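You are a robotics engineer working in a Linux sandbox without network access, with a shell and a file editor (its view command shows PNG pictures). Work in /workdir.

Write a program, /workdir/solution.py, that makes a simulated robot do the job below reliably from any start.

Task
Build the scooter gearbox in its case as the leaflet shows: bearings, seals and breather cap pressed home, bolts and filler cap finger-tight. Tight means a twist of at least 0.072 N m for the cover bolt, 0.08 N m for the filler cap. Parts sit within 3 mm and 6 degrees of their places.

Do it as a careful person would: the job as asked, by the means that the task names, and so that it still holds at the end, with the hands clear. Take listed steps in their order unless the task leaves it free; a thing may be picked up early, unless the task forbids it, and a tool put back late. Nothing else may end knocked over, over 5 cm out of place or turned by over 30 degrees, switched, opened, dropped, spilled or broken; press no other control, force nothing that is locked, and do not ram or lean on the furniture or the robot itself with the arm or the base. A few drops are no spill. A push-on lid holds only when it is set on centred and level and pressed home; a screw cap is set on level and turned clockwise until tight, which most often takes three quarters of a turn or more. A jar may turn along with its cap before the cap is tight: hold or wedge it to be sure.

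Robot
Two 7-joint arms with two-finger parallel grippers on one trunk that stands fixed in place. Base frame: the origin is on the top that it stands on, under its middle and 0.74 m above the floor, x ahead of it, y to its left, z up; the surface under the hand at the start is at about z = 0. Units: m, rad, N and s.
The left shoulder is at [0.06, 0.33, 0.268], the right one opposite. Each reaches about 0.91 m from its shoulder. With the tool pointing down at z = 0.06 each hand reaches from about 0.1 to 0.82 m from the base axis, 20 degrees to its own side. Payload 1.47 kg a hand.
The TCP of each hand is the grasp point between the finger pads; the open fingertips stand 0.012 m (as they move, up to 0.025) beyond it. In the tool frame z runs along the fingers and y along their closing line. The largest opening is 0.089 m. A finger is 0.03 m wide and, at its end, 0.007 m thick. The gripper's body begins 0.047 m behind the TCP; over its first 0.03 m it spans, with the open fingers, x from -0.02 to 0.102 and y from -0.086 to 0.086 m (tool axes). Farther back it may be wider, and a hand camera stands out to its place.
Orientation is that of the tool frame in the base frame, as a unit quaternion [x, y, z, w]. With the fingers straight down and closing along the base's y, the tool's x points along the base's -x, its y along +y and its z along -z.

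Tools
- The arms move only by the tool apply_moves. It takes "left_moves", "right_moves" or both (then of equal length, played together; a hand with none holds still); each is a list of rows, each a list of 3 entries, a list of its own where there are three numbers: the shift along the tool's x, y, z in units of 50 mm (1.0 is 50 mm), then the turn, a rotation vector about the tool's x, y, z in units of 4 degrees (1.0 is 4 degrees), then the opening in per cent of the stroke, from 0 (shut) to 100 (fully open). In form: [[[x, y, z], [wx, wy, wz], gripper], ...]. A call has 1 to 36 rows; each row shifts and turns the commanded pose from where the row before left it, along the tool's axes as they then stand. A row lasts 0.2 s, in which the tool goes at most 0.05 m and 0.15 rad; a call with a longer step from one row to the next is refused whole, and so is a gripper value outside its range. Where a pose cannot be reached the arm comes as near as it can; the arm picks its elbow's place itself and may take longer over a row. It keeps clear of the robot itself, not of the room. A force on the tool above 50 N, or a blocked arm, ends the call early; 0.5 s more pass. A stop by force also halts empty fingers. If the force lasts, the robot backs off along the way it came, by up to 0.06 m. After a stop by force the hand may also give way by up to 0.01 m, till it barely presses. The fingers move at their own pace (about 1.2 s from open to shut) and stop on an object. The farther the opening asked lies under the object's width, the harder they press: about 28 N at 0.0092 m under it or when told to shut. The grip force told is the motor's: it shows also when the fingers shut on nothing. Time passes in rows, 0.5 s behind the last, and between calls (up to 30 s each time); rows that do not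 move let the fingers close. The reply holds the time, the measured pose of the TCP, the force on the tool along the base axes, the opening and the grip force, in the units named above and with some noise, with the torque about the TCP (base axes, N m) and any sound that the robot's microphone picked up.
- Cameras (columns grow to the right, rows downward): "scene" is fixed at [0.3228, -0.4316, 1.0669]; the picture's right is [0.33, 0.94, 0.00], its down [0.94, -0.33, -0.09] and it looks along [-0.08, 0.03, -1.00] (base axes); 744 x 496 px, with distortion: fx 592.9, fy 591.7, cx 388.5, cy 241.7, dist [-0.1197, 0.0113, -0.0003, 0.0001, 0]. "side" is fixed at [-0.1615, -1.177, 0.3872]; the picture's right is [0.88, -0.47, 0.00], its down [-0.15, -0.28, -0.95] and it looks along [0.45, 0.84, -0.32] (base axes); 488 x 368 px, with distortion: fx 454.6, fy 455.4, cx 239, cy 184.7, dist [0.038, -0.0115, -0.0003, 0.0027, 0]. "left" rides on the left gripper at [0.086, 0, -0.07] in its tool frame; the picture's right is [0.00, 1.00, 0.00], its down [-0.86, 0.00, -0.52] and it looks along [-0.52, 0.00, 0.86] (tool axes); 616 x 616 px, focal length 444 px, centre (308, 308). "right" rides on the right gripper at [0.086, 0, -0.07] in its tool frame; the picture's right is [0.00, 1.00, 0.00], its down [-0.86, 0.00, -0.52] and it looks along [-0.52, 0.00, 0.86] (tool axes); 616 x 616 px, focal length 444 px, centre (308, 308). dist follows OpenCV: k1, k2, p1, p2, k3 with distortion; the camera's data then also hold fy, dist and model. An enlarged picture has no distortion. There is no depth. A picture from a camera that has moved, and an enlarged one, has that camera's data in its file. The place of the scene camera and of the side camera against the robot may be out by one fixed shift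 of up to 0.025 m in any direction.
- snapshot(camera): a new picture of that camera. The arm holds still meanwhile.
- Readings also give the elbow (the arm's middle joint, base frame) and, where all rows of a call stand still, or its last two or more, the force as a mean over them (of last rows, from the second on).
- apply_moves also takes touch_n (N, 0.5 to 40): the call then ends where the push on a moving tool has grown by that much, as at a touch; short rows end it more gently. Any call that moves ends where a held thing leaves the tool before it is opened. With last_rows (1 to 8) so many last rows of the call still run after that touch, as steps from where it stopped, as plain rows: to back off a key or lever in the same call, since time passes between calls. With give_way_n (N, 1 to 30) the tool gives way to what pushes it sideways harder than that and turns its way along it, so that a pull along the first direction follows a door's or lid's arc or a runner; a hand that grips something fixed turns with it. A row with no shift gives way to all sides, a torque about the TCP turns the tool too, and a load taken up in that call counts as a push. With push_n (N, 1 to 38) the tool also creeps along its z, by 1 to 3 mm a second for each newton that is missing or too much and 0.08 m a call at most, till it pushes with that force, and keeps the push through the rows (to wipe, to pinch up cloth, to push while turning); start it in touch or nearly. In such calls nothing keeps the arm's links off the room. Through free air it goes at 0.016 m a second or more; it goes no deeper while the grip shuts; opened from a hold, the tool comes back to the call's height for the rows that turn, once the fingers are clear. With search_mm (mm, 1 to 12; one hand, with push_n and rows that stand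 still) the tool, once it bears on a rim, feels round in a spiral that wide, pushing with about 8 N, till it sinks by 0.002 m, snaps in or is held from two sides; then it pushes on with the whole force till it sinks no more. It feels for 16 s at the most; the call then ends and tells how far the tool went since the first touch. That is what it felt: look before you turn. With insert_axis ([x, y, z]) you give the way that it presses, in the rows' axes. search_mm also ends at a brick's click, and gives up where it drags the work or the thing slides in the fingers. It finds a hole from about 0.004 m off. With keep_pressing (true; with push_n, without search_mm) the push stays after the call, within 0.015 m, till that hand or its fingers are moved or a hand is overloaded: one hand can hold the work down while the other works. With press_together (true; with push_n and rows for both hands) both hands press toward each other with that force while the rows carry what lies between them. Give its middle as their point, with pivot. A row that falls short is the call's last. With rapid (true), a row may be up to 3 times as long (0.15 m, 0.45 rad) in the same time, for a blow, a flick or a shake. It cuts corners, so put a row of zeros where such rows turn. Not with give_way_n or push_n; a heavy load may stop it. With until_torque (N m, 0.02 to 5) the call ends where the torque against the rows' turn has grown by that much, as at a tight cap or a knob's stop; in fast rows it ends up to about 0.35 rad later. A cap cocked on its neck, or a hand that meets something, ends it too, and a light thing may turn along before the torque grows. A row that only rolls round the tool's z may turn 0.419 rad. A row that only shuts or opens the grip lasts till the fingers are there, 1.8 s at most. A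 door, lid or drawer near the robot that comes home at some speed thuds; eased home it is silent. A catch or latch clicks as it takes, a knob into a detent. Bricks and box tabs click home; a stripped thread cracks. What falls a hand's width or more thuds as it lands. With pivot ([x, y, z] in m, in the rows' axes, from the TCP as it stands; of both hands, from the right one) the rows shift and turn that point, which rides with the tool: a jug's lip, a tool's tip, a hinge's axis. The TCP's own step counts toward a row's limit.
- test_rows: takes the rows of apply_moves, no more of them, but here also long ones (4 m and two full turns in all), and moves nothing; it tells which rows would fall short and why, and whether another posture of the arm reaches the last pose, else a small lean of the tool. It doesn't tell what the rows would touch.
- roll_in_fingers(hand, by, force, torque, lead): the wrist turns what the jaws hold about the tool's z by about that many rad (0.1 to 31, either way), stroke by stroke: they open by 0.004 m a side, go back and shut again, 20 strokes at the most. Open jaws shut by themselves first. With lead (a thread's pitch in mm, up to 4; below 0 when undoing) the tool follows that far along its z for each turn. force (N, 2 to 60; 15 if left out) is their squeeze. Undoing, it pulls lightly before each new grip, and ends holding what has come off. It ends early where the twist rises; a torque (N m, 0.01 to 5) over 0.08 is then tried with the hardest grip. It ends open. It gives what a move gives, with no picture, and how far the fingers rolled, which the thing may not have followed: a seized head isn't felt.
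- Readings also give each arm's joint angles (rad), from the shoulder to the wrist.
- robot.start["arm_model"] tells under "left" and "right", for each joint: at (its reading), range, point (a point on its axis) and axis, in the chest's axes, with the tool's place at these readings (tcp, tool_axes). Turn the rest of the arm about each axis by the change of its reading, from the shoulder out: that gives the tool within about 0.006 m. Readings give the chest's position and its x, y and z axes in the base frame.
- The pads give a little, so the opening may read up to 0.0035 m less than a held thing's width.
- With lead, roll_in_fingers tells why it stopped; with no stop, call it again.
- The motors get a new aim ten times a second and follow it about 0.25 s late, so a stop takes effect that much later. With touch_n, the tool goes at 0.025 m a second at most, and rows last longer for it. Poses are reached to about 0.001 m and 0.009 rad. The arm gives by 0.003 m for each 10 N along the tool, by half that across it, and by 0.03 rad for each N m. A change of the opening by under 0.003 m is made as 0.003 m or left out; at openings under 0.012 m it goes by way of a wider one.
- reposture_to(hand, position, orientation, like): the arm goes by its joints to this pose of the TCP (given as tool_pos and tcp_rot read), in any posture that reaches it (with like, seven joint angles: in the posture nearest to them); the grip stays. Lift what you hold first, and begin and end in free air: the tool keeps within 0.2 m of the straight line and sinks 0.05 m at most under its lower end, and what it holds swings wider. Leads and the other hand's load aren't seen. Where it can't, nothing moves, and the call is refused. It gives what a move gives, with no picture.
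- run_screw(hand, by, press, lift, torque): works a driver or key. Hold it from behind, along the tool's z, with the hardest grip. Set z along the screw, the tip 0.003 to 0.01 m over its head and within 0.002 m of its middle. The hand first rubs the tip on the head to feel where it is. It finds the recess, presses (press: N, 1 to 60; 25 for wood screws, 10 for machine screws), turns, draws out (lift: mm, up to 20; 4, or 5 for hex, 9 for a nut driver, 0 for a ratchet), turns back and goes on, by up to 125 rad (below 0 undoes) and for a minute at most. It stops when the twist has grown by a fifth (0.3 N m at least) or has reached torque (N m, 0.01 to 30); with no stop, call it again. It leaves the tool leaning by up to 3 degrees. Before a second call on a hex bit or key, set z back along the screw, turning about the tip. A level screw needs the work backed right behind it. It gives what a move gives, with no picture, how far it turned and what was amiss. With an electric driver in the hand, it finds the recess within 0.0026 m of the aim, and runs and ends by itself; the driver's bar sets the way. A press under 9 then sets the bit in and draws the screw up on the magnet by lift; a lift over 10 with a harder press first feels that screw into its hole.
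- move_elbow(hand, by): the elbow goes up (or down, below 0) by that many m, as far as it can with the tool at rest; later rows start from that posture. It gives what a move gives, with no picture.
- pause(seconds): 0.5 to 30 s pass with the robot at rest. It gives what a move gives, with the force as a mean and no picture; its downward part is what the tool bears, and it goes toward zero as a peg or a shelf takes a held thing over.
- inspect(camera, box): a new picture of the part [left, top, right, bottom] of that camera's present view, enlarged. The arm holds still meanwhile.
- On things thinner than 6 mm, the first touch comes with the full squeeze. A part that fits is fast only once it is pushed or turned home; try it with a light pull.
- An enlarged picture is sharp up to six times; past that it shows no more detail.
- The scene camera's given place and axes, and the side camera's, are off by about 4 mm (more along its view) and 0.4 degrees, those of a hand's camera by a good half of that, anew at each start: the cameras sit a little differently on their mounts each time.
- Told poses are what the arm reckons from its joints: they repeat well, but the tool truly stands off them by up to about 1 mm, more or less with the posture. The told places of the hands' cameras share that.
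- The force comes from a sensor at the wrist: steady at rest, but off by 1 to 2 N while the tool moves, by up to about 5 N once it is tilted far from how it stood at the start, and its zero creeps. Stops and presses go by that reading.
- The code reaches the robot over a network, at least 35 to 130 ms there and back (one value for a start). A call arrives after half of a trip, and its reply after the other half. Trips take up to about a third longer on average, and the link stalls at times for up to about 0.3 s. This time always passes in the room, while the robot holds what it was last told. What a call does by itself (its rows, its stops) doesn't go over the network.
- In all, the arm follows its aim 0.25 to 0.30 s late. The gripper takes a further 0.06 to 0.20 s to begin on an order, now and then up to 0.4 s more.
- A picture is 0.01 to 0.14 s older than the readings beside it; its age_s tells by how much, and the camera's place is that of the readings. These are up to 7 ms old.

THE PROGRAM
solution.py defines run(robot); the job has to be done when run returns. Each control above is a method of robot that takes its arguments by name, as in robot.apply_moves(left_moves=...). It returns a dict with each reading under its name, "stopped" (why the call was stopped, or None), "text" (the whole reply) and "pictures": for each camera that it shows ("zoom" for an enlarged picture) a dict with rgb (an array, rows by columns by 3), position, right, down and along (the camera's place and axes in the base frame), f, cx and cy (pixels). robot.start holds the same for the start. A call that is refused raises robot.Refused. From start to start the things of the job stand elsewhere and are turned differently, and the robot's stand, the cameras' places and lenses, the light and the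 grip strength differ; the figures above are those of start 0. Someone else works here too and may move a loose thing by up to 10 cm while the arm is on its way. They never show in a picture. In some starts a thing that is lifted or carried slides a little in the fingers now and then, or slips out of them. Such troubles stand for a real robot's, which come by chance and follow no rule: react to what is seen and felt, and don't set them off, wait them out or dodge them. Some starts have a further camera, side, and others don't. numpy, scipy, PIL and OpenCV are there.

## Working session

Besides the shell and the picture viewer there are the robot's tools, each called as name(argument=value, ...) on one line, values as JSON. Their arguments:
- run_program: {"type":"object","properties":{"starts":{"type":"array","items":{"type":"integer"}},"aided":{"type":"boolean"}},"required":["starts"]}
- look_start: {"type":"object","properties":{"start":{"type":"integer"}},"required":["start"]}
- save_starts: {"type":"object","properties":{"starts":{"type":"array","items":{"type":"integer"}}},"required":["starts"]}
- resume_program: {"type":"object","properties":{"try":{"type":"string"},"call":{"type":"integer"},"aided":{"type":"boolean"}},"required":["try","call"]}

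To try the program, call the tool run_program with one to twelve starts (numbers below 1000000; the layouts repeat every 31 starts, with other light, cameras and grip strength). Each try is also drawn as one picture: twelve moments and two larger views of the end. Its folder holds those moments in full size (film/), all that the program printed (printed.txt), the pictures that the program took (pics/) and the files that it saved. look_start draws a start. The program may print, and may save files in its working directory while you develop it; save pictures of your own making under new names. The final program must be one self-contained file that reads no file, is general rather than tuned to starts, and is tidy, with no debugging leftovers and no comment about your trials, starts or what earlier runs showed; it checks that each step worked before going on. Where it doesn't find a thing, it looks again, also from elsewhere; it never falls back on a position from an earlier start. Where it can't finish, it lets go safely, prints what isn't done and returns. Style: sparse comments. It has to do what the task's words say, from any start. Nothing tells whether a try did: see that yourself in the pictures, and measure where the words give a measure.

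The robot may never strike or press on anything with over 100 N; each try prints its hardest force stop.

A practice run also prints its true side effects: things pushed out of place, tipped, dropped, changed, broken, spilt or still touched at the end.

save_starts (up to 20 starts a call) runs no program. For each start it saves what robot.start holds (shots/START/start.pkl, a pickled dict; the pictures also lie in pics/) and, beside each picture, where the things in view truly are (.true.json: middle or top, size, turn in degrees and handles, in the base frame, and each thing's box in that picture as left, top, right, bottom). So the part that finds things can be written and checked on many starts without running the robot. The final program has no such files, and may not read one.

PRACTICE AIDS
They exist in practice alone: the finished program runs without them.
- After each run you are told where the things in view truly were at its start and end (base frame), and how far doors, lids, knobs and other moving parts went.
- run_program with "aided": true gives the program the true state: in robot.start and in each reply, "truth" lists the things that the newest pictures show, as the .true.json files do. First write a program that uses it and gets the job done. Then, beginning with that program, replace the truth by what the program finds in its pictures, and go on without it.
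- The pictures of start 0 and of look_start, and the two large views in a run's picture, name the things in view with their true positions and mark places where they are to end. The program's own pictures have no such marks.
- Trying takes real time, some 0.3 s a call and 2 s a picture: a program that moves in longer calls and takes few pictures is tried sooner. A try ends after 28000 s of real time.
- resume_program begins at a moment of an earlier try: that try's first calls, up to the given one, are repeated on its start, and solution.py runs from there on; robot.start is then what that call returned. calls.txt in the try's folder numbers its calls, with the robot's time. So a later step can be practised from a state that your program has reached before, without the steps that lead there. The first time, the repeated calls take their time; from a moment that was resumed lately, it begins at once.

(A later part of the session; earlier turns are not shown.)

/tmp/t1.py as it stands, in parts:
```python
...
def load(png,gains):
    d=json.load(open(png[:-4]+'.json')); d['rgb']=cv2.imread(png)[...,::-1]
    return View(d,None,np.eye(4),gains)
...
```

run_program(starts=[824,825,826,827,828,829,830,831,832,833,834,835])

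```text
start 824: the program ran to its end; ended at 2218 s after 1166 calls; force stops 0; side effects: none; picture: runs/084_start824/film.png
truly, at the start (base frame, m): input shaft middle [0.414, -0.335, 0.047], turned -84.0 degrees; countershaft middle [0.423, -0.419, 0.032], turned -84.0 degrees; output shaft middle [0.432, -0.504, 0.052], turned -84.0 degrees; final gear middle [0.261, -0.612, 0.011], turned -82.0 degrees; thrust washer middle [0.385, -0.567, 0.015], turned -101.0 degrees; hollow dowel middle [0.181, -0.723, 0.009], turned -65.0 degrees; hollow dowel middle [0.289, -0.737, 0.009], turned -115.0 degrees; case gasket middle [0.377, -0.153, 0.013], turned -93.0 degrees; gearbox cover middle [0.138, -0.153, 0.009], turned -86.0 degrees; small ball bearing middle [0.092, -0.564, 0.005], turned -121.0 degrees; medium ball bearing middle [0.069, -0.662, 0.006], turned -88.0 degrees; large ball bearing middle [0.13, -0.768, 0.006], turned -87.0 degrees; cover bolt middle [0.436, -0.631, 0.018], turned -103.0 degrees; cover bolt middle [0.427, -0.666, 0.018], turned -103.0 degrees; cover bolt middle [0.419, -0.701, 0.018], turned -103.0 degrees; cover bolt middle [0.411, -0.736, 0.018], turned -103.0 degrees
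truly, at the end (base frame, m): input shaft middle [0.24, -0.373, 0.059], turned -94.0 degrees; countershaft middle [0.24, -0.423, 0.045], turned -90.0 degrees; output shaft middle [0.24, -0.477, 0.066], turned -83.0 degrees; final gear middle [0.24, -0.477, 0.054], turned -69.0 degrees; thrust washer middle [0.24, -0.423, 0.059], turned -84.0 degrees; hollow dowel middle [0.298, -0.413, 0.065], turned -10.0 degrees; hollow dowel middle [0.179, -0.475, 0.065], turned -109.0 degrees; case gasket middle [0.239, -0.432, 0.065], turned -90.0 degrees; gearbox cover middle [0.239, -0.432, 0.074], turned -90.0 degrees; small ball bearing middle [0.24, -0.373, 0.021], turned -53.0 degrees; medium ball bearing middle [0.24, -0.423, 0.022], turned -28.0 degrees; large ball bearing middle [0.24, -0.477, 0.022], turned -41.0 degrees; cover bolt middle [0.205, -0.343, 0.064], turned -94.0 degrees; cover bolt middle [0.285, -0.518, 0.064], turned -47.0 degrees; cover bolt middle [0.195, -0.518, 0.064], turned -165.0 degrees; cover bolt middle [0.275, -0.343, 0.064], turned 179.0 degrees
the part slipped out of the fingers; starting over
the bolt had to be set right; starting over
the part slipped out of the fingers; starting over
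the bolt had to be set right; starting over
the bolt had to be set right; starting over
The gearbox is assembled.

start 825: the program ran to its end; ended at 1896 s after 1032 calls; force stops 0; side effects: none; picture: runs/084_start825/film.png
truly, at the start (base frame, m): input shaft middle [0.408, -0.332, 0.047], turned -97.0 degrees; countershaft middle [0.398, -0.417, 0.032], turned -97.0 degrees; output shaft middle [0.388, -0.501, 0.052], turned -97.0 degrees; final gear middle [0.265, -0.623, 0.011], turned -101.0 degrees; thrust washer middle [0.415, -0.575, 0.015], turned -83.0 degrees; hollow dowel middle [0.187, -0.668, 0.009], turned -60.0 degrees; hollow dowel middle [0.179, -0.703, 0.009], turned -89.0 degrees; case gasket middle [0.394, -0.15, 0.013], turned -89.0 degrees; gearbox cover middle [0.199, -0.141, 0.009], turned -104.0 degrees; small ball bearing middle [0.052, -0.539, 0.005], turned -52.0 degrees; medium ball bearing middle [0.068, -0.601, 0.006], turned -112.0 degrees; large ball bearing middle [0.112, -0.747, 0.006], turned -101.0 degrees; cover bolt middle [0.446, -0.638, 0.018], turned -96.0 degrees; cover bolt middle [0.442, -0.674, 0.018], turned -96.0 degrees; cover bolt middle [0.438, -0.709, 0.018], turned -96.0 degrees; cover bolt middle [0.434, -0.745, 0.018], turned -96.0 degrees
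truly, at the end (base frame, m): input shaft middle [0.24, -0.373, 0.059], turned -104.0 degrees; countershaft middle [0.24, -0.423, 0.045], turned -110.0 degrees; output shaft middle [0.24, -0.477, 0.066], turned -105.0 degrees; final gear middle [0.24, -0.477, 0.054], turned -79.0 degrees; thrust washer middle [0.24, -0.423, 0.059], turned -91.0 degrees; hollow dowel middle [0.298, -0.413, 0.065], turned -9.0 degrees; hollow dowel middle [0.179, -0.475, 0.065], turned -35.0 degrees; case gasket middle [0.239, -0.432, 0.065], turned -90.0 degrees; gearbox cover middle [0.239, -0.432, 0.074], turned -90.0 degrees; small ball bearing middle [0.24, -0.373, 0.021], turned -22.0 degrees; medium ball bearing middle [0.24, -0.423, 0.022], turned -54.0 degrees; large ball bearing middle [0.24, -0.477, 0.022], turned -62.0 degrees; cover bolt middle [0.205, -0.343, 0.064], turned -36.0 degrees; cover bolt middle [0.285, -0.518, 0.064], turned -64.0 degrees; cover bolt middle [0.195, -0.518, 0.064], turned -19.0 degrees; cover bolt middle [0.275, -0.343, 0.064], turned 41.0 degrees
the part slipped out of the fingers; starting over
the input seal is no longer where it was; starting over
The gearbox is assembled.

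start 826: the program ran to its end; ended at 3050 s after 3086 calls; force stops 0; side effects: none; picture: runs/084_start826/film.png
truly, at the start (base frame, m): input shaft middle [0.439, -0.358, 0.047], turned -116.0 degrees; countershaft middle [0.402, -0.435, 0.032], turned -116.0 degrees; output shaft middle [0.365, -0.511, 0.052], turned -116.0 degrees; final gear middle [0.265, -0.65, 0.011], turned -89.0 degrees; thrust washer middle [0.359, -0.601, 0.015], turned -82.0 degrees; hollow dowel middle [0.178, -0.614, 0.009], turned -112.0 degrees; hollow dowel middle [0.181, -0.736, 0.009], turned -91.0 degrees; case gasket middle [0.395, -0.177, 0.013], turned -89.0 degrees; gearbox cover middle [0.213, -0.134, 0.009], turned -99.0 degrees; small ball bearing middle [0.102, -0.501, 0.005], turned -117.0 degrees; medium ball bearing middle [0.032, -0.605, 0.006], turned -70.0 degrees; large ball bearing middle [0.056, -0.745, 0.006], turned -114.0 degrees; cover bolt middle [0.426, -0.635, 0.018], turned -78.0 degrees; cover bolt middle [0.433, -0.67, 0.018], turned -78.0 degrees; cover bolt middle [0.441, -0.706, 0.018], turned -78.0 degrees; cover bolt middle [0.448, -0.741, 0.018], turned -78.0 degrees
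truly, at the end (base frame, m): input shaft middle [0.24, -0.372, 0.059], turned -120.0 degrees; countershaft middle [0.24, -0.423, 0.046], turned -128.0 degrees; output shaft middle [0.237, -0.487, 0.07], turned -118.0 degrees; final gear middle [0.238, -0.484, 0.058], turned -49.0 degrees; thrust washer middle [0.24, -0.423, 0.06], turned -79.0 degrees; hollow dowel middle [0.298, -0.413, 0.065], turned -67.0 degrees; hollow dowel middle [0.179, -0.475, 0.065], turned -95.0 degrees; case gasket middle [0.254, -0.442, 0.083], turned -95.0 degrees; gearbox cover middle [0.244, -0.447, 0.094], turned -103.0 degrees; small ball bearing middle [0.24, -0.373, 0.021], turned -59.0 degrees; medium ball bearing middle [0.24, -0.423, 0.023], turned -2.0 degrees; large ball bearing middle [0.24, -0.477, 0.022], turned -71.0 degrees; cover bolt middle [0.426, -0.635, 0.018], turned -78.0 degrees; cover bolt middle [0.433, -0.67, 0.018], turned -78.0 degrees; cover bolt middle [0.441, -0.706, 0.018], turned -78.0 degrees; cover bolt middle [0.448, -0.741, 0.018], turned -78.0 degrees
the part slipped out of the fingers; starting over
the large bearing is no longer where it was; starting over
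the gasket does not go into its seat; starting over
the cover has been pushed askew in the fingers; starting over
the cover does not go into its seat; starting over
the cover does not go into its seat; starting over
the cover does not go into its seat; starting over
the cover does not go into its seat; starting over
the cover does not go into its seat; starting over
the cover does not go into its seat; starting over
the cover does not go into its seat; starting over
the cover does not go into its seat; starting over
the cover does not go into its seat; starting over
the cover does not go into its seat; starting over
the cover does not go into its seat; starting over
the cover does not go into its seat; starting over
the cover does not go into its seat; starting over
the cover does not go into its seat; starting over
Stopped: the cover could not be fitted. Not fitted: cover, bolt, bolt, bolt, bolt, output seal, input seal, breather cap, filler cap.

start 827: the program ran to its end; ended at 2258 s after 1278 calls; force stops 0; side effects: none; picture: runs/084_start827/film.png
truly, at the start (base frame, m): input shaft middle [0.465, -0.36, 0.047], turned -97.0 degrees; countershaft middle [0.455, -0.444, 0.032], turned -97.0 degrees; output shaft middle [0.445, -0.529, 0.052], turned -97.0 degrees; final gear middle [0.315, -0.63, 0.011], turned -100.0 degrees; thrust washer middle [0.403, -0.601, 0.015], turned -93.0 degrees; hollow dowel middle [0.207, -0.625, 0.009], turned -102.0 degrees; hollow dowel middle [0.243, -0.639, 0.009], turned -82.0 degrees; case gasket middle [0.47, -0.136, 0.013], turned -96.0 degrees; gearbox cover middle [0.22, -0.135, 0.009], turned -125.0 degrees; small ball bearing middle [0.142, -0.499, 0.005], turned -98.0 degrees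; medium ball bearing middle [0.097, -0.58, 0.006], turned -99.0 degrees; large ball bearing middle [0.222, -0.757, 0.006], turned -115.0 degrees; cover bolt middle [0.463, -0.615, 0.018], turned -76.0 degrees; cover bolt middle [0.471, -0.65, 0.018], turned -76.0 degrees; cover bolt middle [0.48, -0.685, 0.018], turned -76.0 degrees; cover bolt middle [0.489, -0.72, 0.018], turned -76.0 degrees
truly, at the end (base frame, m): input shaft middle [0.29, -0.373, 0.059], turned -106.0 degrees; countershaft middle [0.29, -0.423, 0.045], turned -100.0 degrees; output shaft middle [0.29, -0.477, 0.066], turned -96.0 degrees; final gear middle [0.29, -0.477, 0.054], turned -79.0 degrees; thrust washer middle [0.29, -0.423, 0.059], turned -83.0 degrees; hollow dowel middle [0.348, -0.413, 0.065], turned -34.0 degrees; hollow dowel middle [0.229, -0.475, 0.065], turned -67.0 degrees; case gasket middle [0.289, -0.432, 0.065], turned -90.0 degrees; gearbox cover middle [0.289, -0.432, 0.074], turned -90.0 degrees; small ball bearing middle [0.29, -0.373, 0.021], turned -48.0 degrees; medium ball bearing middle [0.29, -0.423, 0.022], turned -40.0 degrees; large ball bearing middle [0.29, -0.477, 0.022], turned -73.0 degrees; cover bolt middle [0.255, -0.343, 0.064], turned -92.0 degrees; cover bolt middle [0.335, -0.518, 0.064], turned -31.0 degrees; cover bolt middle [0.245, -0.518, 0.064], turned -17.0 degrees; cover bolt middle [0.325, -0.343, 0.064], turned -146.0 degrees
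the dowel is no longer where it was; starting over
the bolt hangs askew in the fingers; starting over
the part slipped out of the fingers; starting over
the bolt had to be set right; starting over
the arm cannot reach there; starting over
the arm cannot reach there; starting over
The gearbox is assembled.

start 828: the program ran to its end; ended at 1718 s after 932 calls; force stops 0; side effects: none; picture: runs/084_start828/film.png
truly, at the start (base frame, m): input shaft middle [0.488, -0.353, 0.047], turned -102.0 degrees; countershaft middle [0.47, -0.436, 0.032], turned -102.0 degrees; output shaft middle [0.453, -0.519, 0.052], turned -102.0 degrees; final gear middle [0.298, -0.638, 0.011], turned -63.0 degrees; thrust washer middle [0.414, -0.585, 0.015], turned -81.0 degrees; hollow dowel middle [0.192, -0.731, 0.009], turned -110.0 degrees; hollow dowel middle [0.43, -0.701, 0.009], turned -68.0 degrees; case gasket middle [0.449, -0.138, 0.013], turned -89.0 degrees; gearbox cover middle [0.227, -0.177, 0.009], turned -79.0 degrees; small ball bearing middle [0.153, -0.611, 0.005], turned -58.0 degrees; medium ball bearing middle [0.164, -0.683, 0.006], turned -88.0 degrees; large ball bearing middle [0.144, -0.76, 0.006], turned -85.0 degrees; cover bolt middle [0.477, -0.652, 0.018], turned -85.0 degrees; cover bolt middle [0.48, -0.688, 0.018], turned -85.0 degrees; cover bolt middle [0.483, -0.724, 0.018], turned -85.0 degrees; cover bolt middle [0.486, -0.759, 0.018], turned -85.0 degrees
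truly, at the end (base frame, m): input shaft middle [0.29, -0.373, 0.059], turned -102.0 degrees; countershaft middle [0.29, -0.423, 0.045], turned -110.0 degrees; output shaft middle [0.29, -0.477, 0.066], turned -111.0 degrees; final gear middle [0.29, -0.477, 0.054], turned -49.0 degrees; thrust washer middle [0.29, -0.423, 0.059], turned -91.0 degrees; hollow dowel middle [0.348, -0.413, 0.065], turned -55.0 degrees; hollow dowel middle [0.229, -0.475, 0.065], turned -63.0 degrees; case gasket middle [0.289, -0.432, 0.065], turned -90.0 degrees; gearbox cover middle [0.289, -0.432, 0.074], turned -90.0 degrees; small ball bearing middle [0.29, -0.373, 0.021], turned 2.0 degrees; medium ball bearing middle [0.29, -0.423, 0.022], turned -69.0 degrees; large ball bearing middle [0.29, -0.477, 0.022], turned -36.0 degrees; cover bolt middle [0.255, -0.343, 0.064], turned 3.0 degrees; cover bolt middle [0.335, -0.518, 0.064], turned -50.0 degrees; cover bolt middle [0.245, -0.518, 0.064], turned -20.0 degrees; cover bolt middle [0.325, -0.343, 0.064], turned 23.0 degrees
The gearbox is assembled.

start 829: the program ran to its end; ended at 1938 s after 993 calls; force stops 0; side effects: none; picture: runs/084_start829/film.png
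truly, at the start (base frame, m): input shaft middle [0.383, -0.315, 0.047], turned -76.0 degrees; countershaft middle [0.404, -0.397, 0.032], turned -76.0 degrees; output shaft middle [0.424, -0.48, 0.052], turned -76.0 degrees; final gear middle [0.251, -0.608, 0.011], turned -88.0 degrees; thrust washer middle [0.343, -0.59, 0.015], turned -74.0 degrees; hollow dowel middle [0.143, -0.632, 0.009], turned -65.0 degrees; hollow dowel middle [0.219, -0.685, 0.009], turned -116.0 degrees; case gasket middle [0.381, -0.162, 0.013], turned -91.0 degrees; gearbox cover middle [0.201, -0.139, 0.009], turned -76.0 degrees; small ball bearing middle [0.044, -0.538, 0.005], turned -51.0 degrees; medium ball bearing middle [0.171, -0.691, 0.006], turned -103.0 degrees; large ball bearing middle [0.085, -0.64, 0.006], turned -125.0 degrees; cover bolt middle [0.412, -0.635, 0.018], turned -73.0 degrees; cover bolt middle [0.423, -0.669, 0.018], turned -73.0 degrees; cover bolt middle [0.433, -0.703, 0.018], turned -73.0 degrees; cover bolt middle [0.444, -0.738, 0.018], turned -73.0 degrees
truly, at the end (base frame, m): input shaft middle [0.24, -0.373, 0.059], turned -97.0 degrees; countershaft middle [0.24, -0.423, 0.045], turned -90.0 degrees; output shaft middle [0.24, -0.477, 0.066], turned -86.0 degrees; final gear middle [0.24, -0.477, 0.054], turned -71.0 degrees; thrust washer middle [0.24, -0.423, 0.059], turned -83.0 degrees; hollow dowel middle [0.298, -0.413, 0.065], turned -10.0 degrees; hollow dowel middle [0.179, -0.475, 0.065], turned -102.0 degrees; case gasket middle [0.239, -0.432, 0.065], turned -90.0 degrees; gearbox cover middle [0.239, -0.432, 0.074], turned -90.0 degrees; small ball bearing middle [0.24, -0.373, 0.021], turned 29.0 degrees; medium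 ball bearing middle [0.24, -0.423, 0.022], turned -54.0 degrees; large ball bearing middle [0.24, -0.477, 0.022], turned -75.0 degrees; cover bolt middle [0.205, -0.343, 0.064], turned 89.0 degrees; cover bolt middle [0.285, -0.518, 0.064], turned -164.0 degrees; cover bolt middle [0.195, -0.518, 0.064], turned -16.0 degrees; cover bolt middle [0.275, -0.343, 0.064], turned -73.0 degrees
The gearbox is assembled.

start 830: the program ran to its end; ended at 2291 s after 1205 calls; force stops 0; side effects: none; picture: runs/084_start830/film.png
truly, at the start (base frame, m): input shaft middle [0.437, -0.337, 0.047], turned -81.0 degrees; countershaft middle [0.451, -0.421, 0.032], turned -81.0 degrees; output shaft middle [0.464, -0.505, 0.052], turned -81.0 degrees; final gear middle [0.294, -0.632, 0.011], turned -90.0 degrees; thrust washer middle [0.442, -0.58, 0.015], turned -92.0 degrees; hollow dowel middle [0.359, -0.716, 0.009], turned -74.0 degrees; hollow dowel middle [0.385, -0.611, 0.009], turned -71.0 degrees; case gasket middle [0.426, -0.142, 0.013], turned -92.0 degrees; gearbox cover middle [0.228, -0.167, 0.009], turned -110.0 degrees; small ball bearing middle [0.148, -0.599, 0.005], turned -81.0 degrees; medium ball bearing middle [0.127, -0.536, 0.006], turned -74.0 degrees; large ball bearing middle [0.088, -0.674, 0.006], turned -111.0 degrees; cover bolt middle [0.517, -0.656, 0.018], turned -113.0 degrees; cover bolt middle [0.503, -0.689, 0.018], turned -113.0 degrees; cover bolt middle [0.489, -0.722, 0.018], turned -113.0 degrees; cover bolt middle [0.475, -0.755, 0.018], turned -113.0 degrees
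truly, at the end (base frame, m): input shaft middle [0.29, -0.373, 0.059], turned -89.0 degrees; countershaft middle [0.29, -0.423, 0.045], turned -90.0 degrees; output shaft middle [0.29, -0.477, 0.066], turned -90.0 degrees; final gear middle [0.29, -0.477, 0.054], turned -70.0 degrees; thrust washer middle [0.29, -0.423, 0.059], turned -90.0 degrees; hollow dowel middle [0.229, -0.475, 0.065], turned -59.0 degrees; hollow dowel middle [0.348, -0.413, 0.065], turned -76.0 degrees; case gasket middle [0.289, -0.432, 0.065], turned -90.0 degrees; gearbox cover middle [0.289, -0.432, 0.074], turned -90.0 degrees; small ball bearing middle [0.29, -0.373, 0.021], turned -50.0 degrees; medium ball bearing middle [0.29, -0.423, 0.022], turned -24.0 degrees; large ball bearing middle [0.29, -0.477, 0.022], turned -68.0 degrees; cover bolt middle [0.325, -0.343, 0.064], turned -164.0 degrees; cover bolt middle [0.255, -0.343, 0.064], turned -36.0 degrees; cover bolt middle [0.335, -0.518, 0.064], turned 179.0 degrees; cover bolt middle [0.245, -0.518, 0.064], turned 150.0 degrees
the large bearing is no longer where it was; starting over
The gearbox is assembled.

start 831: the program ran to its end; ended at 2109 s after 1173 calls; force stops 0; side effects: none; picture: runs/084_start831/film.png
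truly, at the start (base frame, m): input shaft middle [0.418, -0.358, 0.047], turned -103.0 degrees; countershaft middle [0.399, -0.441, 0.032], turned -103.0 degrees; output shaft middle [0.38, -0.524, 0.052], turned -103.0 degrees; final gear middle [0.26, -0.63, 0.011], turned -67.0 degrees; thrust washer middle [0.366, -0.603, 0.015], turned -95.0 degrees; hollow dowel middle [0.116, -0.607, 0.009], turned -106.0 degrees; hollow dowel middle [0.153, -0.75, 0.009], turned -120.0 degrees; case gasket middle [0.385, -0.145, 0.013], turned -90.0 degrees; gearbox cover middle [0.207, -0.137, 0.009], turned -101.0 degrees; small ball bearing middle [0.074, -0.546, 0.005], turned -74.0 degrees; medium ball bearing middle [0.115, -0.662, 0.006], turned -114.0 degrees; large ball bearing middle [0.043, -0.636, 0.006], turned -80.0 degrees; cover bolt middle [0.404, -0.657, 0.018], turned -87.0 degrees; cover bolt middle [0.406, -0.693, 0.018], turned -87.0 degrees; cover bolt middle [0.408, -0.729, 0.018], turned -87.0 degrees; cover bolt middle [0.409, -0.765, 0.018], turned -87.0 degrees
truly, at the end (base frame, m): input shaft middle [0.24, -0.373, 0.059], turned -112.0 degrees; countershaft middle [0.24, -0.423, 0.045], turned -110.0 degrees; output shaft middle [0.24, -0.477, 0.066], turned -113.0 degrees; final gear middle [0.24, -0.477, 0.054], turned -50.0 degrees; thrust washer middle [0.24, -0.423, 0.059], turned -97.0 degrees; hollow dowel middle [0.298, -0.413, 0.065], turned -51.0 degrees; hollow dowel middle [0.179, -0.475, 0.065], turned -115.0 degrees; case gasket middle [0.239, -0.432, 0.065], turned -90.0 degrees; gearbox cover middle [0.239, -0.432, 0.074], turned -90.0 degrees; small ball bearing middle [0.24, -0.373, 0.021], turned -13.0 degrees;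 medium ball bearing middle [0.24, -0.423, 0.022], turned -64.0 degrees; large ball bearing middle [0.24, -0.477, 0.022], turned -31.0 degrees; cover bolt middle [0.205, -0.343, 0.064], turned -97.0 degrees; cover bolt middle [0.285, -0.518, 0.064], turned -118.0 degrees; cover bolt middle [0.195, -0.518, 0.064], turned 108.0 degrees; cover bolt middle [0.275, -0.343, 0.064], turned 157.0 degrees
the part slipped out of the fingers; starting over
the gasket does not go into its seat; starting over
The gearbox is assembled.

start 832: the program ran to its end; ended at 1773 s after 941 calls; force stops 0; side effects: none; picture: runs/084_start832/film.png
truly, at the start (base frame, m): input shaft middle [0.476, -0.312, 0.047], turned -98.0 degrees; countershaft middle [0.463, -0.396, 0.032], turned -98.0 degrees; output shaft middle [0.451, -0.48, 0.052], turned -98.0 degrees; final gear middle [0.287, -0.617, 0.011], turned -77.0 degrees; thrust washer middle [0.425, -0.566, 0.015], turned -71.0 degrees; hollow dowel middle [0.22, -0.716, 0.009], turned -84.0 degrees; hollow dowel middle [0.269, -0.72, 0.009], turned -92.0 degrees; case gasket middle [0.446, -0.171, 0.013], turned -90.0 degrees; gearbox cover middle [0.175, -0.173, 0.009], turned -87.0 degrees; small ball bearing middle [0.152, -0.599, 0.005], turned -94.0 degrees; medium ball bearing middle [0.153, -0.67, 0.006], turned -59.0 degrees; large ball bearing middle [0.144, -0.751, 0.006], turned -116.0 degrees; cover bolt middle [0.467, -0.663, 0.018], turned -81.0 degrees; cover bolt middle [0.473, -0.699, 0.018], turned -81.0 degrees; cover bolt middle [0.479, -0.734, 0.018], turned -81.0 degrees; cover bolt middle [0.485, -0.77, 0.018], turned -81.0 degrees
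truly, at the end (base frame, m): input shaft middle [0.29, -0.373, 0.059], turned -105.0 degrees; countershaft middle [0.29, -0.423, 0.045], turned -110.0 degrees; output shaft middle [0.29, -0.477, 0.066], turned -108.0 degrees; final gear middle [0.29, -0.477, 0.054], turned -60.0 degrees; thrust washer middle [0.29, -0.423, 0.059], turned -96.0 degrees; hollow dowel middle [0.348, -0.413, 0.065], turned -29.0 degrees; hollow dowel middle [0.229, -0.475, 0.065], turned -67.0 degrees; case gasket middle [0.289, -0.432, 0.065], turned -90.0 degrees; gearbox cover middle [0.289, -0.432, 0.074], turned -90.0 degrees; small ball bearing middle [0.29, -0.373, 0.021], turned -37.0 degrees; medium ball bearing middle [0.29, -0.423, 0.022], turned -10.0 degrees; large ball bearing middle [0.29, -0.477, 0.022], turned -65.0 degrees; cover bolt middle [0.255, -0.343, 0.064], turned -91.0 degrees; cover bolt middle [0.335, -0.518, 0.064], turned -62.0 degrees; cover bolt middle [0.245, -0.518, 0.064], turned 165.0 degrees; cover bolt middle [0.325, -0.343, 0.064], turned 24.0 degrees
The gearbox is assembled.

start 833: the program ran to its end; ended at 2100 s after 1058 calls; force stops 0; side effects: none; picture: runs/084_start833/film.png
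truly, at the start (base frame, m): input shaft middle [0.388, -0.339, 0.047], turned -93.0 degrees; countershaft middle [0.383, -0.424, 0.032], turned -93.0 degrees; output shaft middle [0.379, -0.509, 0.052], turned -93.0 degrees; final gear middle [0.232, -0.616, 0.011], turned -96.0 degrees; thrust washer middle [0.324, -0.587, 0.015], turned -73.0 degrees; hollow dowel middle [0.226, -0.704, 0.009], turned -85.0 degrees; hollow dowel middle [0.296, -0.715, 0.009], turned -69.0 degrees; case gasket middle [0.372, -0.163, 0.013], turned -87.0 degrees; gearbox cover middle [0.187, -0.166, 0.009], turned -74.0 degrees; small ball bearing middle [0.082, -0.499, 0.005], turned -98.0 degrees; medium ball bearing middle [0.054, -0.654, 0.006], turned -95.0 degrees; large ball bearing middle [0.163, -0.751, 0.006], turned -128.0 degrees; cover bolt middle [0.439, -0.6, 0.018], turned -98.0 degrees; cover bolt middle [0.434, -0.636, 0.018], turned -98.0 degrees; cover bolt middle [0.43, -0.672, 0.018], turned -98.0 degrees; cover bolt middle [0.425, -0.707, 0.018], turned -98.0 degrees
truly, at the end (base frame, m): input shaft middle [0.24, -0.373, 0.059], turned -103.0 degrees; countershaft middle [0.24, -0.423, 0.045], turned -110.0 degrees; output shaft middle [0.24, -0.477, 0.066], turned -102.0 degrees; final gear middle [0.24, -0.477, 0.054], turned -73.0 degrees; thrust washer middle [0.24, -0.423, 0.059], turned -82.0 degrees; hollow dowel middle [0.298, -0.413, 0.065], turned -40.0 degrees; hollow dowel middle [0.179, -0.475, 0.065], turned -64.0 degrees; case gasket middle [0.239, -0.432, 0.065], turned -90.0 degrees; gearbox cover middle [0.239, -0.432, 0.074], turned -90.0 degrees; small ball bearing middle [0.24, -0.373, 0.021], turned -35.0 degrees; medium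 ball bearing middle [0.24, -0.423, 0.022], turned 165.0 degrees; large ball bearing middle [0.24, -0.477, 0.022], turned -90.0 degrees; cover bolt middle [0.205, -0.343, 0.064], turned -35.0 degrees; cover bolt middle [0.285, -0.518, 0.064], turned -147.0 degrees; cover bolt middle [0.195, -0.518, 0.064], turned -77.0 degrees; cover bolt middle [0.275, -0.343, 0.064], turned 35.0 degrees
the part slipped out of the fingers; starting over
the part slipped out of the fingers; starting over
the part slipped out of the fingers; starting over
The gearbox is assembled.

start 834: the program ran to its end; ended at 1810 s after 969 calls; force stops 0; side effects: none; picture: runs/084_start834/film.png
truly, at the start (base frame, m): input shaft middle [0.401, -0.346, 0.047], turned -98.0 degrees; countershaft middle [0.39, -0.43, 0.032], turned -98.0 degrees; output shaft middle [0.379, -0.514, 0.052], turned -98.0 degrees; final gear middle [0.265, -0.648, 0.011], turned -89.0 degrees; thrust washer middle [0.356, -0.587, 0.015], turned -111.0 degrees; hollow dowel middle [0.192, -0.664, 0.009], turned -68.0 degrees; hollow dowel middle [0.311, -0.717, 0.009], turned -80.0 degrees; case gasket middle [0.383, -0.179, 0.013], turned -90.0 degrees; gearbox cover middle [0.189, -0.144, 0.009], turned -65.0 degrees; small ball bearing middle [0.072, -0.545, 0.005], turned -112.0 degrees; medium ball bearing middle [0.13, -0.696, 0.006], turned -57.0 degrees; large ball bearing middle [0.033, -0.652, 0.006], turned -88.0 degrees; cover bolt middle [0.43, -0.631, 0.018], turned -83.0 degrees; cover bolt middle [0.434, -0.667, 0.018], turned -83.0 degrees; cover bolt middle [0.439, -0.703, 0.018], turned -83.0 degrees; cover bolt middle [0.443, -0.738, 0.018], turned -83.0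 degrees
truly, at the end (base frame, m): input shaft middle [0.24, -0.373, 0.059], turned -106.0 degrees; countershaft middle [0.24, -0.423, 0.045], turned -110.0 degrees; output shaft middle [0.24, -0.477, 0.066], turned -106.0 degrees; final gear middle [0.24, -0.477, 0.054], turned -70.0 degrees; thrust washer middle [0.24, -0.423, 0.059], turned -91.0 degrees; hollow dowel middle [0.298, -0.413, 0.065], turned -23.0 degrees; hollow dowel middle [0.179, -0.475, 0.065], turned -76.0 degrees; case gasket middle [0.238, -0.432, 0.065], turned -90.0 degrees; gearbox cover middle [0.239, -0.432, 0.074], turned -90.0 degrees; small ball bearing middle [0.24, -0.373, 0.021], turned -40.0 degrees; medium ball bearing middle [0.24, -0.423, 0.022], turned -8.0 degrees; large ball bearing middle [0.24, -0.477, 0.022], turned -28.0 degrees; cover bolt middle [0.205, -0.343, 0.064], turned -95.0 degrees; cover bolt middle [0.285, -0.518, 0.064], turned -49.0 degrees; cover bolt middle [0.195, -0.518, 0.064], turned -68.0 degrees; cover bolt middle [0.275, -0.343, 0.064], turned 32.0 degrees
The gearbox is assembled.

start 835: the program ran to its end; ended at 1888 s after 983 calls; force stops 0; side effects: none; picture: runs/084_start835/film.png
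truly, at the start (base frame, m): input shaft middle [0.417, -0.342, 0.047], turned -89.0 degrees; countershaft middle [0.418, -0.427, 0.032], turned -89.0 degrees; output shaft middle [0.419, -0.512, 0.052], turned -89.0 degrees; final gear middle [0.255, -0.609, 0.011], turned -89.0 degrees; thrust washer middle [0.372, -0.574, 0.015], turned -85.0 degrees; hollow dowel middle [0.214, -0.676, 0.009], turned -115.0 degrees; hollow dowel middle [0.16, -0.632, 0.009], turned -51.0 degrees; case gasket middle [0.365, -0.145, 0.013], turned -94.0 degrees; gearbox cover middle [0.177, -0.158, 0.009], turned -103.0 degrees; small ball bearing middle [0.129, -0.47, 0.005], turned -89.0 degrees; medium ball bearing middle [0.112, -0.671, 0.006], turned -95.0 degrees; large ball bearing middle [0.142, -0.755, 0.006], turned -123.0 degrees; cover bolt middle [0.432, -0.592, 0.018], turned -94.0 degrees; cover bolt middle [0.429, -0.628, 0.018], turned -94.0 degrees; cover bolt middle [0.426, -0.664, 0.018], turned -94.0 degrees; cover bolt middle [0.424, -0.7, 0.018], turned -94.0 degrees
truly, at the end (base frame, m): input shaft middle [0.24, -0.373, 0.059], turned -100.0 degrees; countershaft middle [0.24, -0.423, 0.045], turned -100.0 degrees; output shaft middle [0.24, -0.477, 0.066], turned -101.0 degrees; final gear middle [0.24, -0.477, 0.054], turned -72.0 degrees; thrust washer middle [0.24, -0.423, 0.059], turned -84.0 degrees; hollow dowel middle [0.179, -0.475, 0.065], turned -100.0 degrees; hollow dowel middle [0.298, -0.413, 0.065], turned 5.0 degrees; case gasket middle [0.239, -0.432, 0.065], turned -90.0 degrees; gearbox cover middle [0.239, -0.432, 0.074], turned -90.0 degrees; small ball bearing middle [0.24, -0.373, 0.021], turned -17.0 degrees; medium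 ball bearing middle [0.24, -0.423, 0.022], turned -45.0 degrees; large ball bearing middle [0.24, -0.477, 0.022], turned -83.0 degrees; cover bolt middle [0.205, -0.343, 0.064], turned -149.0 degrees; cover bolt middle [0.285, -0.518, 0.064], turned -52.0 degrees; cover bolt middle [0.195, -0.518, 0.064], turned 106.0 degrees; cover bolt middle [0.275, -0.343, 0.064], turned -33.0 degrees
The gearbox is assembled.
```

```bash
cd /workdir; ls runs/084_start826 | head; ls runs/084_start826/pics | wc -l; sed -n 1,5p runs/084_start826/calls.txt | cut -c1-300; cat dev/raw.sh
```

```text
calls.txt
film
film.png
pics
printed.txt
solution.py
810
1 1.0 s apply_moves
2 3.0 s apply_moves
3 4.2 s reposture_to
4 5.2 s apply_moves
5 5.2 s inspect
# raw.sh RUN from to
awk -v a=$2 -v b=$3 '/^[0-9]/{n=$1} n>=a && n<=b' runs/$1*/log.txt | sed 's/w=\[[^]]*\]//; s/yaw=//; s/T=\[[^]]*\]//; s/stopped in row//; s/(right hand)//; s/apply_//' | tr -s ' ' | cut -c1-${W:-160}
```

View /workdir/runs/084_start826/film.png

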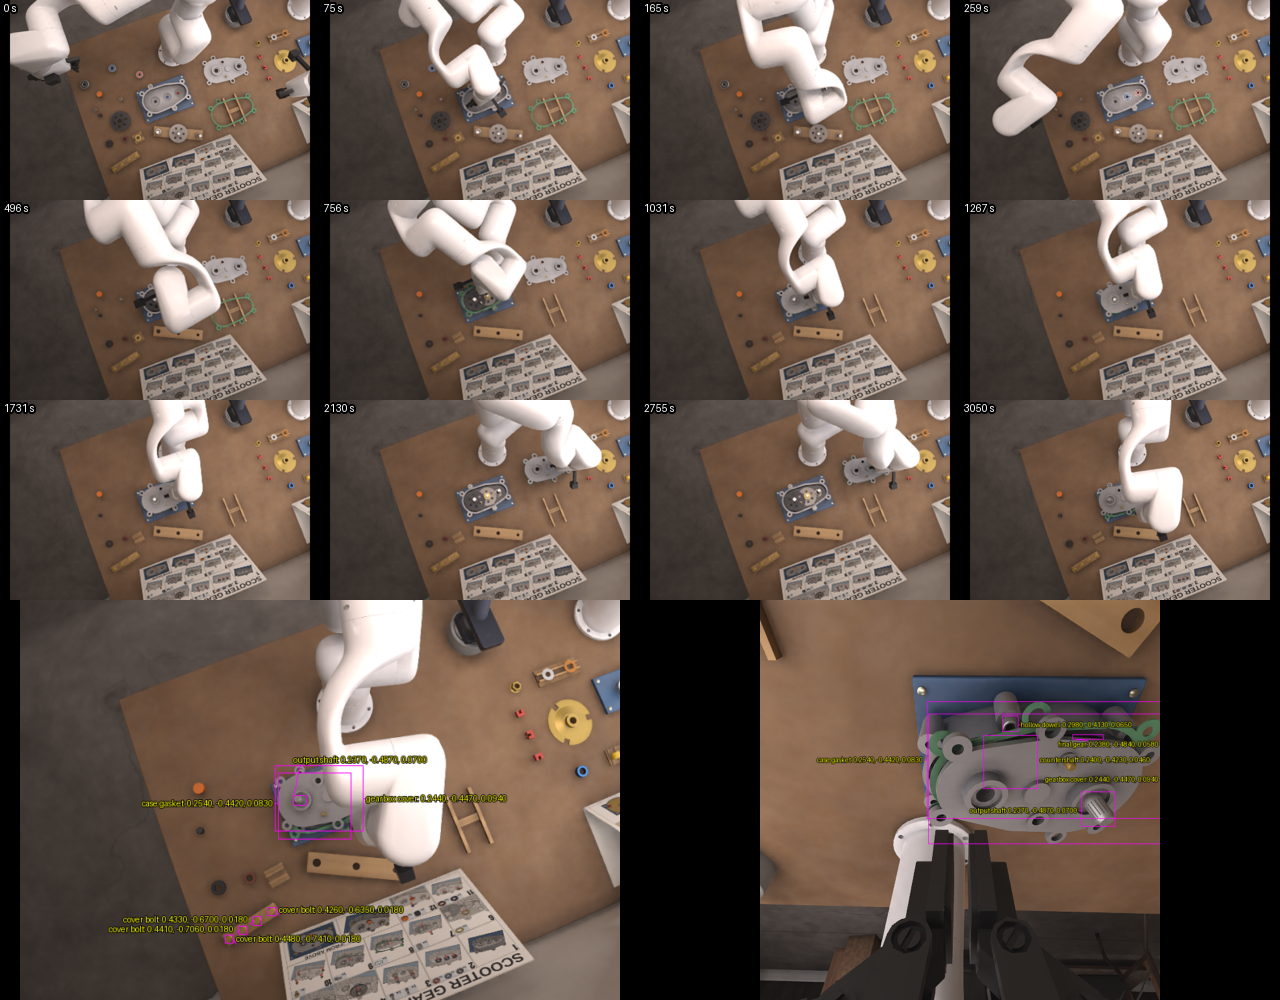

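```bash
cd /workdir && ls runs/084_start826/pics | sed -n '1,12p'; ls runs/084_start826/pics | tail -4; cat dev/mont.py; ls -la --time-style=full-iso runs/084_start8*/printed.txt; ls runs/084_start826/film; cat runs/084_start826/pics/$(ls runs/084_start826/pics | grep json | sed -n 30p)
```

```text
000_left.json
000_left.png
000_right.json
000_right.png
000_scene.json
000_scene.png
000_side.json
000_side.png
006_zoom.json
006_zoom.png
007_zoom.json
007_zoom.png
978_zoom.json
978_zoom.png
982_zoom.json
982_zoom.png
import sys, cv2, numpy as np, os
out=sys.argv[1]; cols=int(sys.argv[2]); sz=int(sys.argv[3]); fs=sys.argv[4:]
ims=[]
for f in fs:
    im=cv2.imread(f); h,w=im.shape[:2]; s=sz/max(h,w); im=cv2.resize(im,(int(w*s),int(h*s)),interpolation=cv2.INTER_AREA)
    c=np.zeros((sz,sz,3),np.uint8); c[:im.shape[0],:im.shape[1]]=im
    cv2.putText(c,os.path.basename(f)[:-4],(5,18),0,0.55,(0,255,255),1); ims.append(c)
while len(ims)%cols: ims.append(ims[0]*0)
cv2.imwrite(out,np.vstack([np.hstack(ims[i:i+cols]) for i in range(0,len(ims),cols)]))
-rw-r--r-- 1 agent agent  260 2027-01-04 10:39:40.489060437 +0000 runs/084_start824/printed.txt
-rw-r--r-- 1 agent agent  133 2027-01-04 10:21:19.169107486 +0000 runs/084_start825/printed.txt
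-rw-r--r-- 1 agent agent 1072 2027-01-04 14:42:56.968985001 +0000 runs/084_start826/printed.txt
-rw-r--r-- 1 agent agent  307 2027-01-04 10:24:48.797098531 +0000 runs/084_start827/printed.txt
-rw-r--r-- 1 agent agent   26 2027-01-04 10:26:55.165093132 +0000 runs/084_start828/printed.txt
-rw-r--r-- 1 agent agent   26 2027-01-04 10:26:53.725093194 +0000 runs/084_start829/printed.txt
-rw-r--r-- 1 agent agent   85 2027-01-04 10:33:38.717075892 +0000 runs/084_start830/printed.txt
-rw-r--r-- 1 agent agent  129 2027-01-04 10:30:01.069085190 +0000 runs/084_start831/printed.txt
-rw-r--r-- 1 agent agent   26 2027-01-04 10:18:10.857115531 +0000 runs/084_start832/printed.txt
-rw-r--r-- 1 agent agent  179 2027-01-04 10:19:44.217111543 +0000 runs/084_start833/printed.txt
-rw-r--r-- 1 agent agent   26 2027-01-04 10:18:21.513115076 +0000 runs/084_start834/printed.txt
-rw-r--r-- 1 agent agent   26 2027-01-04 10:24:08.817100239 +0000 runs/084_start835/printed.txt
00_0s.png
01_75s.png
02_165s.png
03_259s.png
04_496s.png
05_756s.png
06_1031s.png
07_1267s.png
08_1731s.png
09_2130s.png
10_2755s.png
11_3050s.png
{"position": [0.24, -0.2874, 0.1801], "right": [1.0, -0.0005, 0.0002], "down": [-0.0005, -0.8607, 0.509], "along": [-0.0, -0.509, -0.8607], "f": 443.6, "cx": 308.0, "cy": 308.0, "age_s": 0.092}
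```

```bash
cd /workdir && python - <<'E'
import glob, json, os, re
fs=sorted(glob.glob('runs/084_start826/pics/*.json'), key=lambda f:int(os.path.basename(f).split('_')[0]))
calls={int(l.split()[0]):l.split()[1] for l in open('runs/084_start826/calls.txt') if l[0].isdigit()}
for f in fs:
    n=int(os.path.basename(f).split('_')[0])
    if 400<n<1000:
        d=json.load(open(f)); print(os.path.basename(f)[:-5], calls.get(n-1), [round(1000*v) for v in d['position']], round(d['f']), end=' | ')
E
```

```text
401_zoom 531.0 [240, -562, 203] 1454 | 408_zoom 543.8 [370, -684, 155] 1846 | 412_zoom 550.0 [371, -686, 106] 1786 | 415_zoom 553.4 [241, -507, 180] 1786 | 416_right 556.2 [241, -507, 180] 444 | 418_zoom 556.3 [241, -508, 169] 1786 | 419_right 557.9 [241, -508, 169] 444 | 443_zoom 580.9 [241, -508, 200] 2418 | 450_zoom 588.4 [252, -654, 157] 2152 | 455_zoom 595.0 [251, -656, 100] 2653 | 458_zoom 599.0 [380, -390, 180] 2653 | 459_right 604.8 [380, -390, 180] 444 | 461_zoom 608.4 [380, -391, 169] 2653 | 462_right 608.4 [380, -391, 169] 444 | 498_zoom 649.0 [380, -391, 214] 2653 | 504_zoom 655.1 [100, -764, 157] 2152 | 509_zoom 665.2 [101, -766, 100] 2653 | 512_zoom 670.5 [97, -497, 180] 2653 | 513_right 673.7 [97, -497, 180] 444 | 515_zoom 673.8 [97, -497, 169] 2653 | 516_right 675.0 [97, -497, 169] 444 | 543_zoom 697.6 [98, -496, 214] 2653 | 548_zoom 701.9 [342, -259, 217] 568 | 552_zoom 705.0 [343, -259, 102] 444 | 555_zoom 707.7 [185, -512, 217] 444 | 556_right 708.5 [185, -512, 217] 444 | 558_zoom 710.1 [185, -508, 169] 444 | 559_right 710.9 [185, -508, 169] 444 | 576_zoom 726.0 [184, -506, 168] 444 | 585_zoom 733.6 [184, -507, 169] 444 | 597_zoom 744.3 [184, -506, 170] 444 | 607_zoom 753.1 [185, -507, 168] 444 | 616_zoom 760.9 [185, -508, 168] 444 | 623_zoom 766.5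 [185, -509, 168] 444 | 630_zoom 772.9 [185, -507, 169] 444 | 637_zoom 780.0 [186, -510, 168] 444 | 650_zoom 801.5 [182, -507, 168] 444 | 668_zoom 818.7 [183, -511, 168] 444 | 682_zoom 838.7 [187, -508, 169] 444 | 686_zoom 842.1 [343, -256, 242] 444 | 717_zoom 882.4 [342, -258, 217] 567 | 721_zoom 885.6 [342, -258, 102] 444 | 724_zoom 888.0 [183, -511, 215] 444 | 725_right 888.8 [183, -511, 215] 444 | 727_zoom 890.6 [185, -512, 169] 444 | 728_right 891.6 [185, -512, 169] 444 | 743_zoom 905.8 [185, -512, 255] 589 | 750_zoom 911.9 [318, -92, 199] 549 | 754_zoom 915.3 [318, -92, 92] 444 | 757_zoom 919.6 [337, -372, 220] 444 | 758_right 923.5 [337, -372, 220] 444 | 760_zoom 925.0 [337, -376, 211] 444 | 761_right 925.8 [337, -376, 211] 444 | 791_zoom 961.0 [336, -372, 168] 444 | 806_zoom 971.9 [343, -370, 163] 444 | 809_zoom 974.3 [330, -90, 110] 444 | 836_zoom 998.9 [318, -92, 198] 548 | 840_zoom 1002.1 [318, -91, 92] 444 | 843_zoom 1005.0 [336, -371, 219] 444 | 844_right 1005.0 [336, -371, 219] 444 | 846_zoom 1006.8 [337, -374, 209] 444 | 847_right 1007.6 [337, -374, 209] 444 | 880_zoom 1033.6 [336, -371, 168] 444 | 896_zoom 1047.2 [342, -372, 163] 444 | 902_zoom 1051.8 [343, -370, 162] 444 | 910_zoom 1059.0 [342, -371, 160] 444 | 924_zoom 1070.7 [340, -371, 162] 444 | 933_zoom 1081.8 [341, -374, 162] 444 | 942_zoom 1089.5 [340, -371, 162] 444 | 953_zoom 1098.5 [343, -374, 161] 444 | 964_zoom 1115.3 [341, -372, 160] 444 | 972_zoom 1123.0 [340, -374, 161] 444 | 978_zoom 1128.5 [341, -373, 161] 444 | 982_zoom 1131.8 [324, -94, 116] 444 | 
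```

```bash
cd /workdir && P=runs/084_start826/pics; python dev/mont.py /tmp/m826a.png 3 520 $P/548_zoom.png $P/552_zoom.png $P/559_right.png $P/576_zoom.png $P/616_zoom.png $P/682_zoom.png $P/728_right.png $P/743_zoom.png $P/761_right.png
```

```text
(no output)
```

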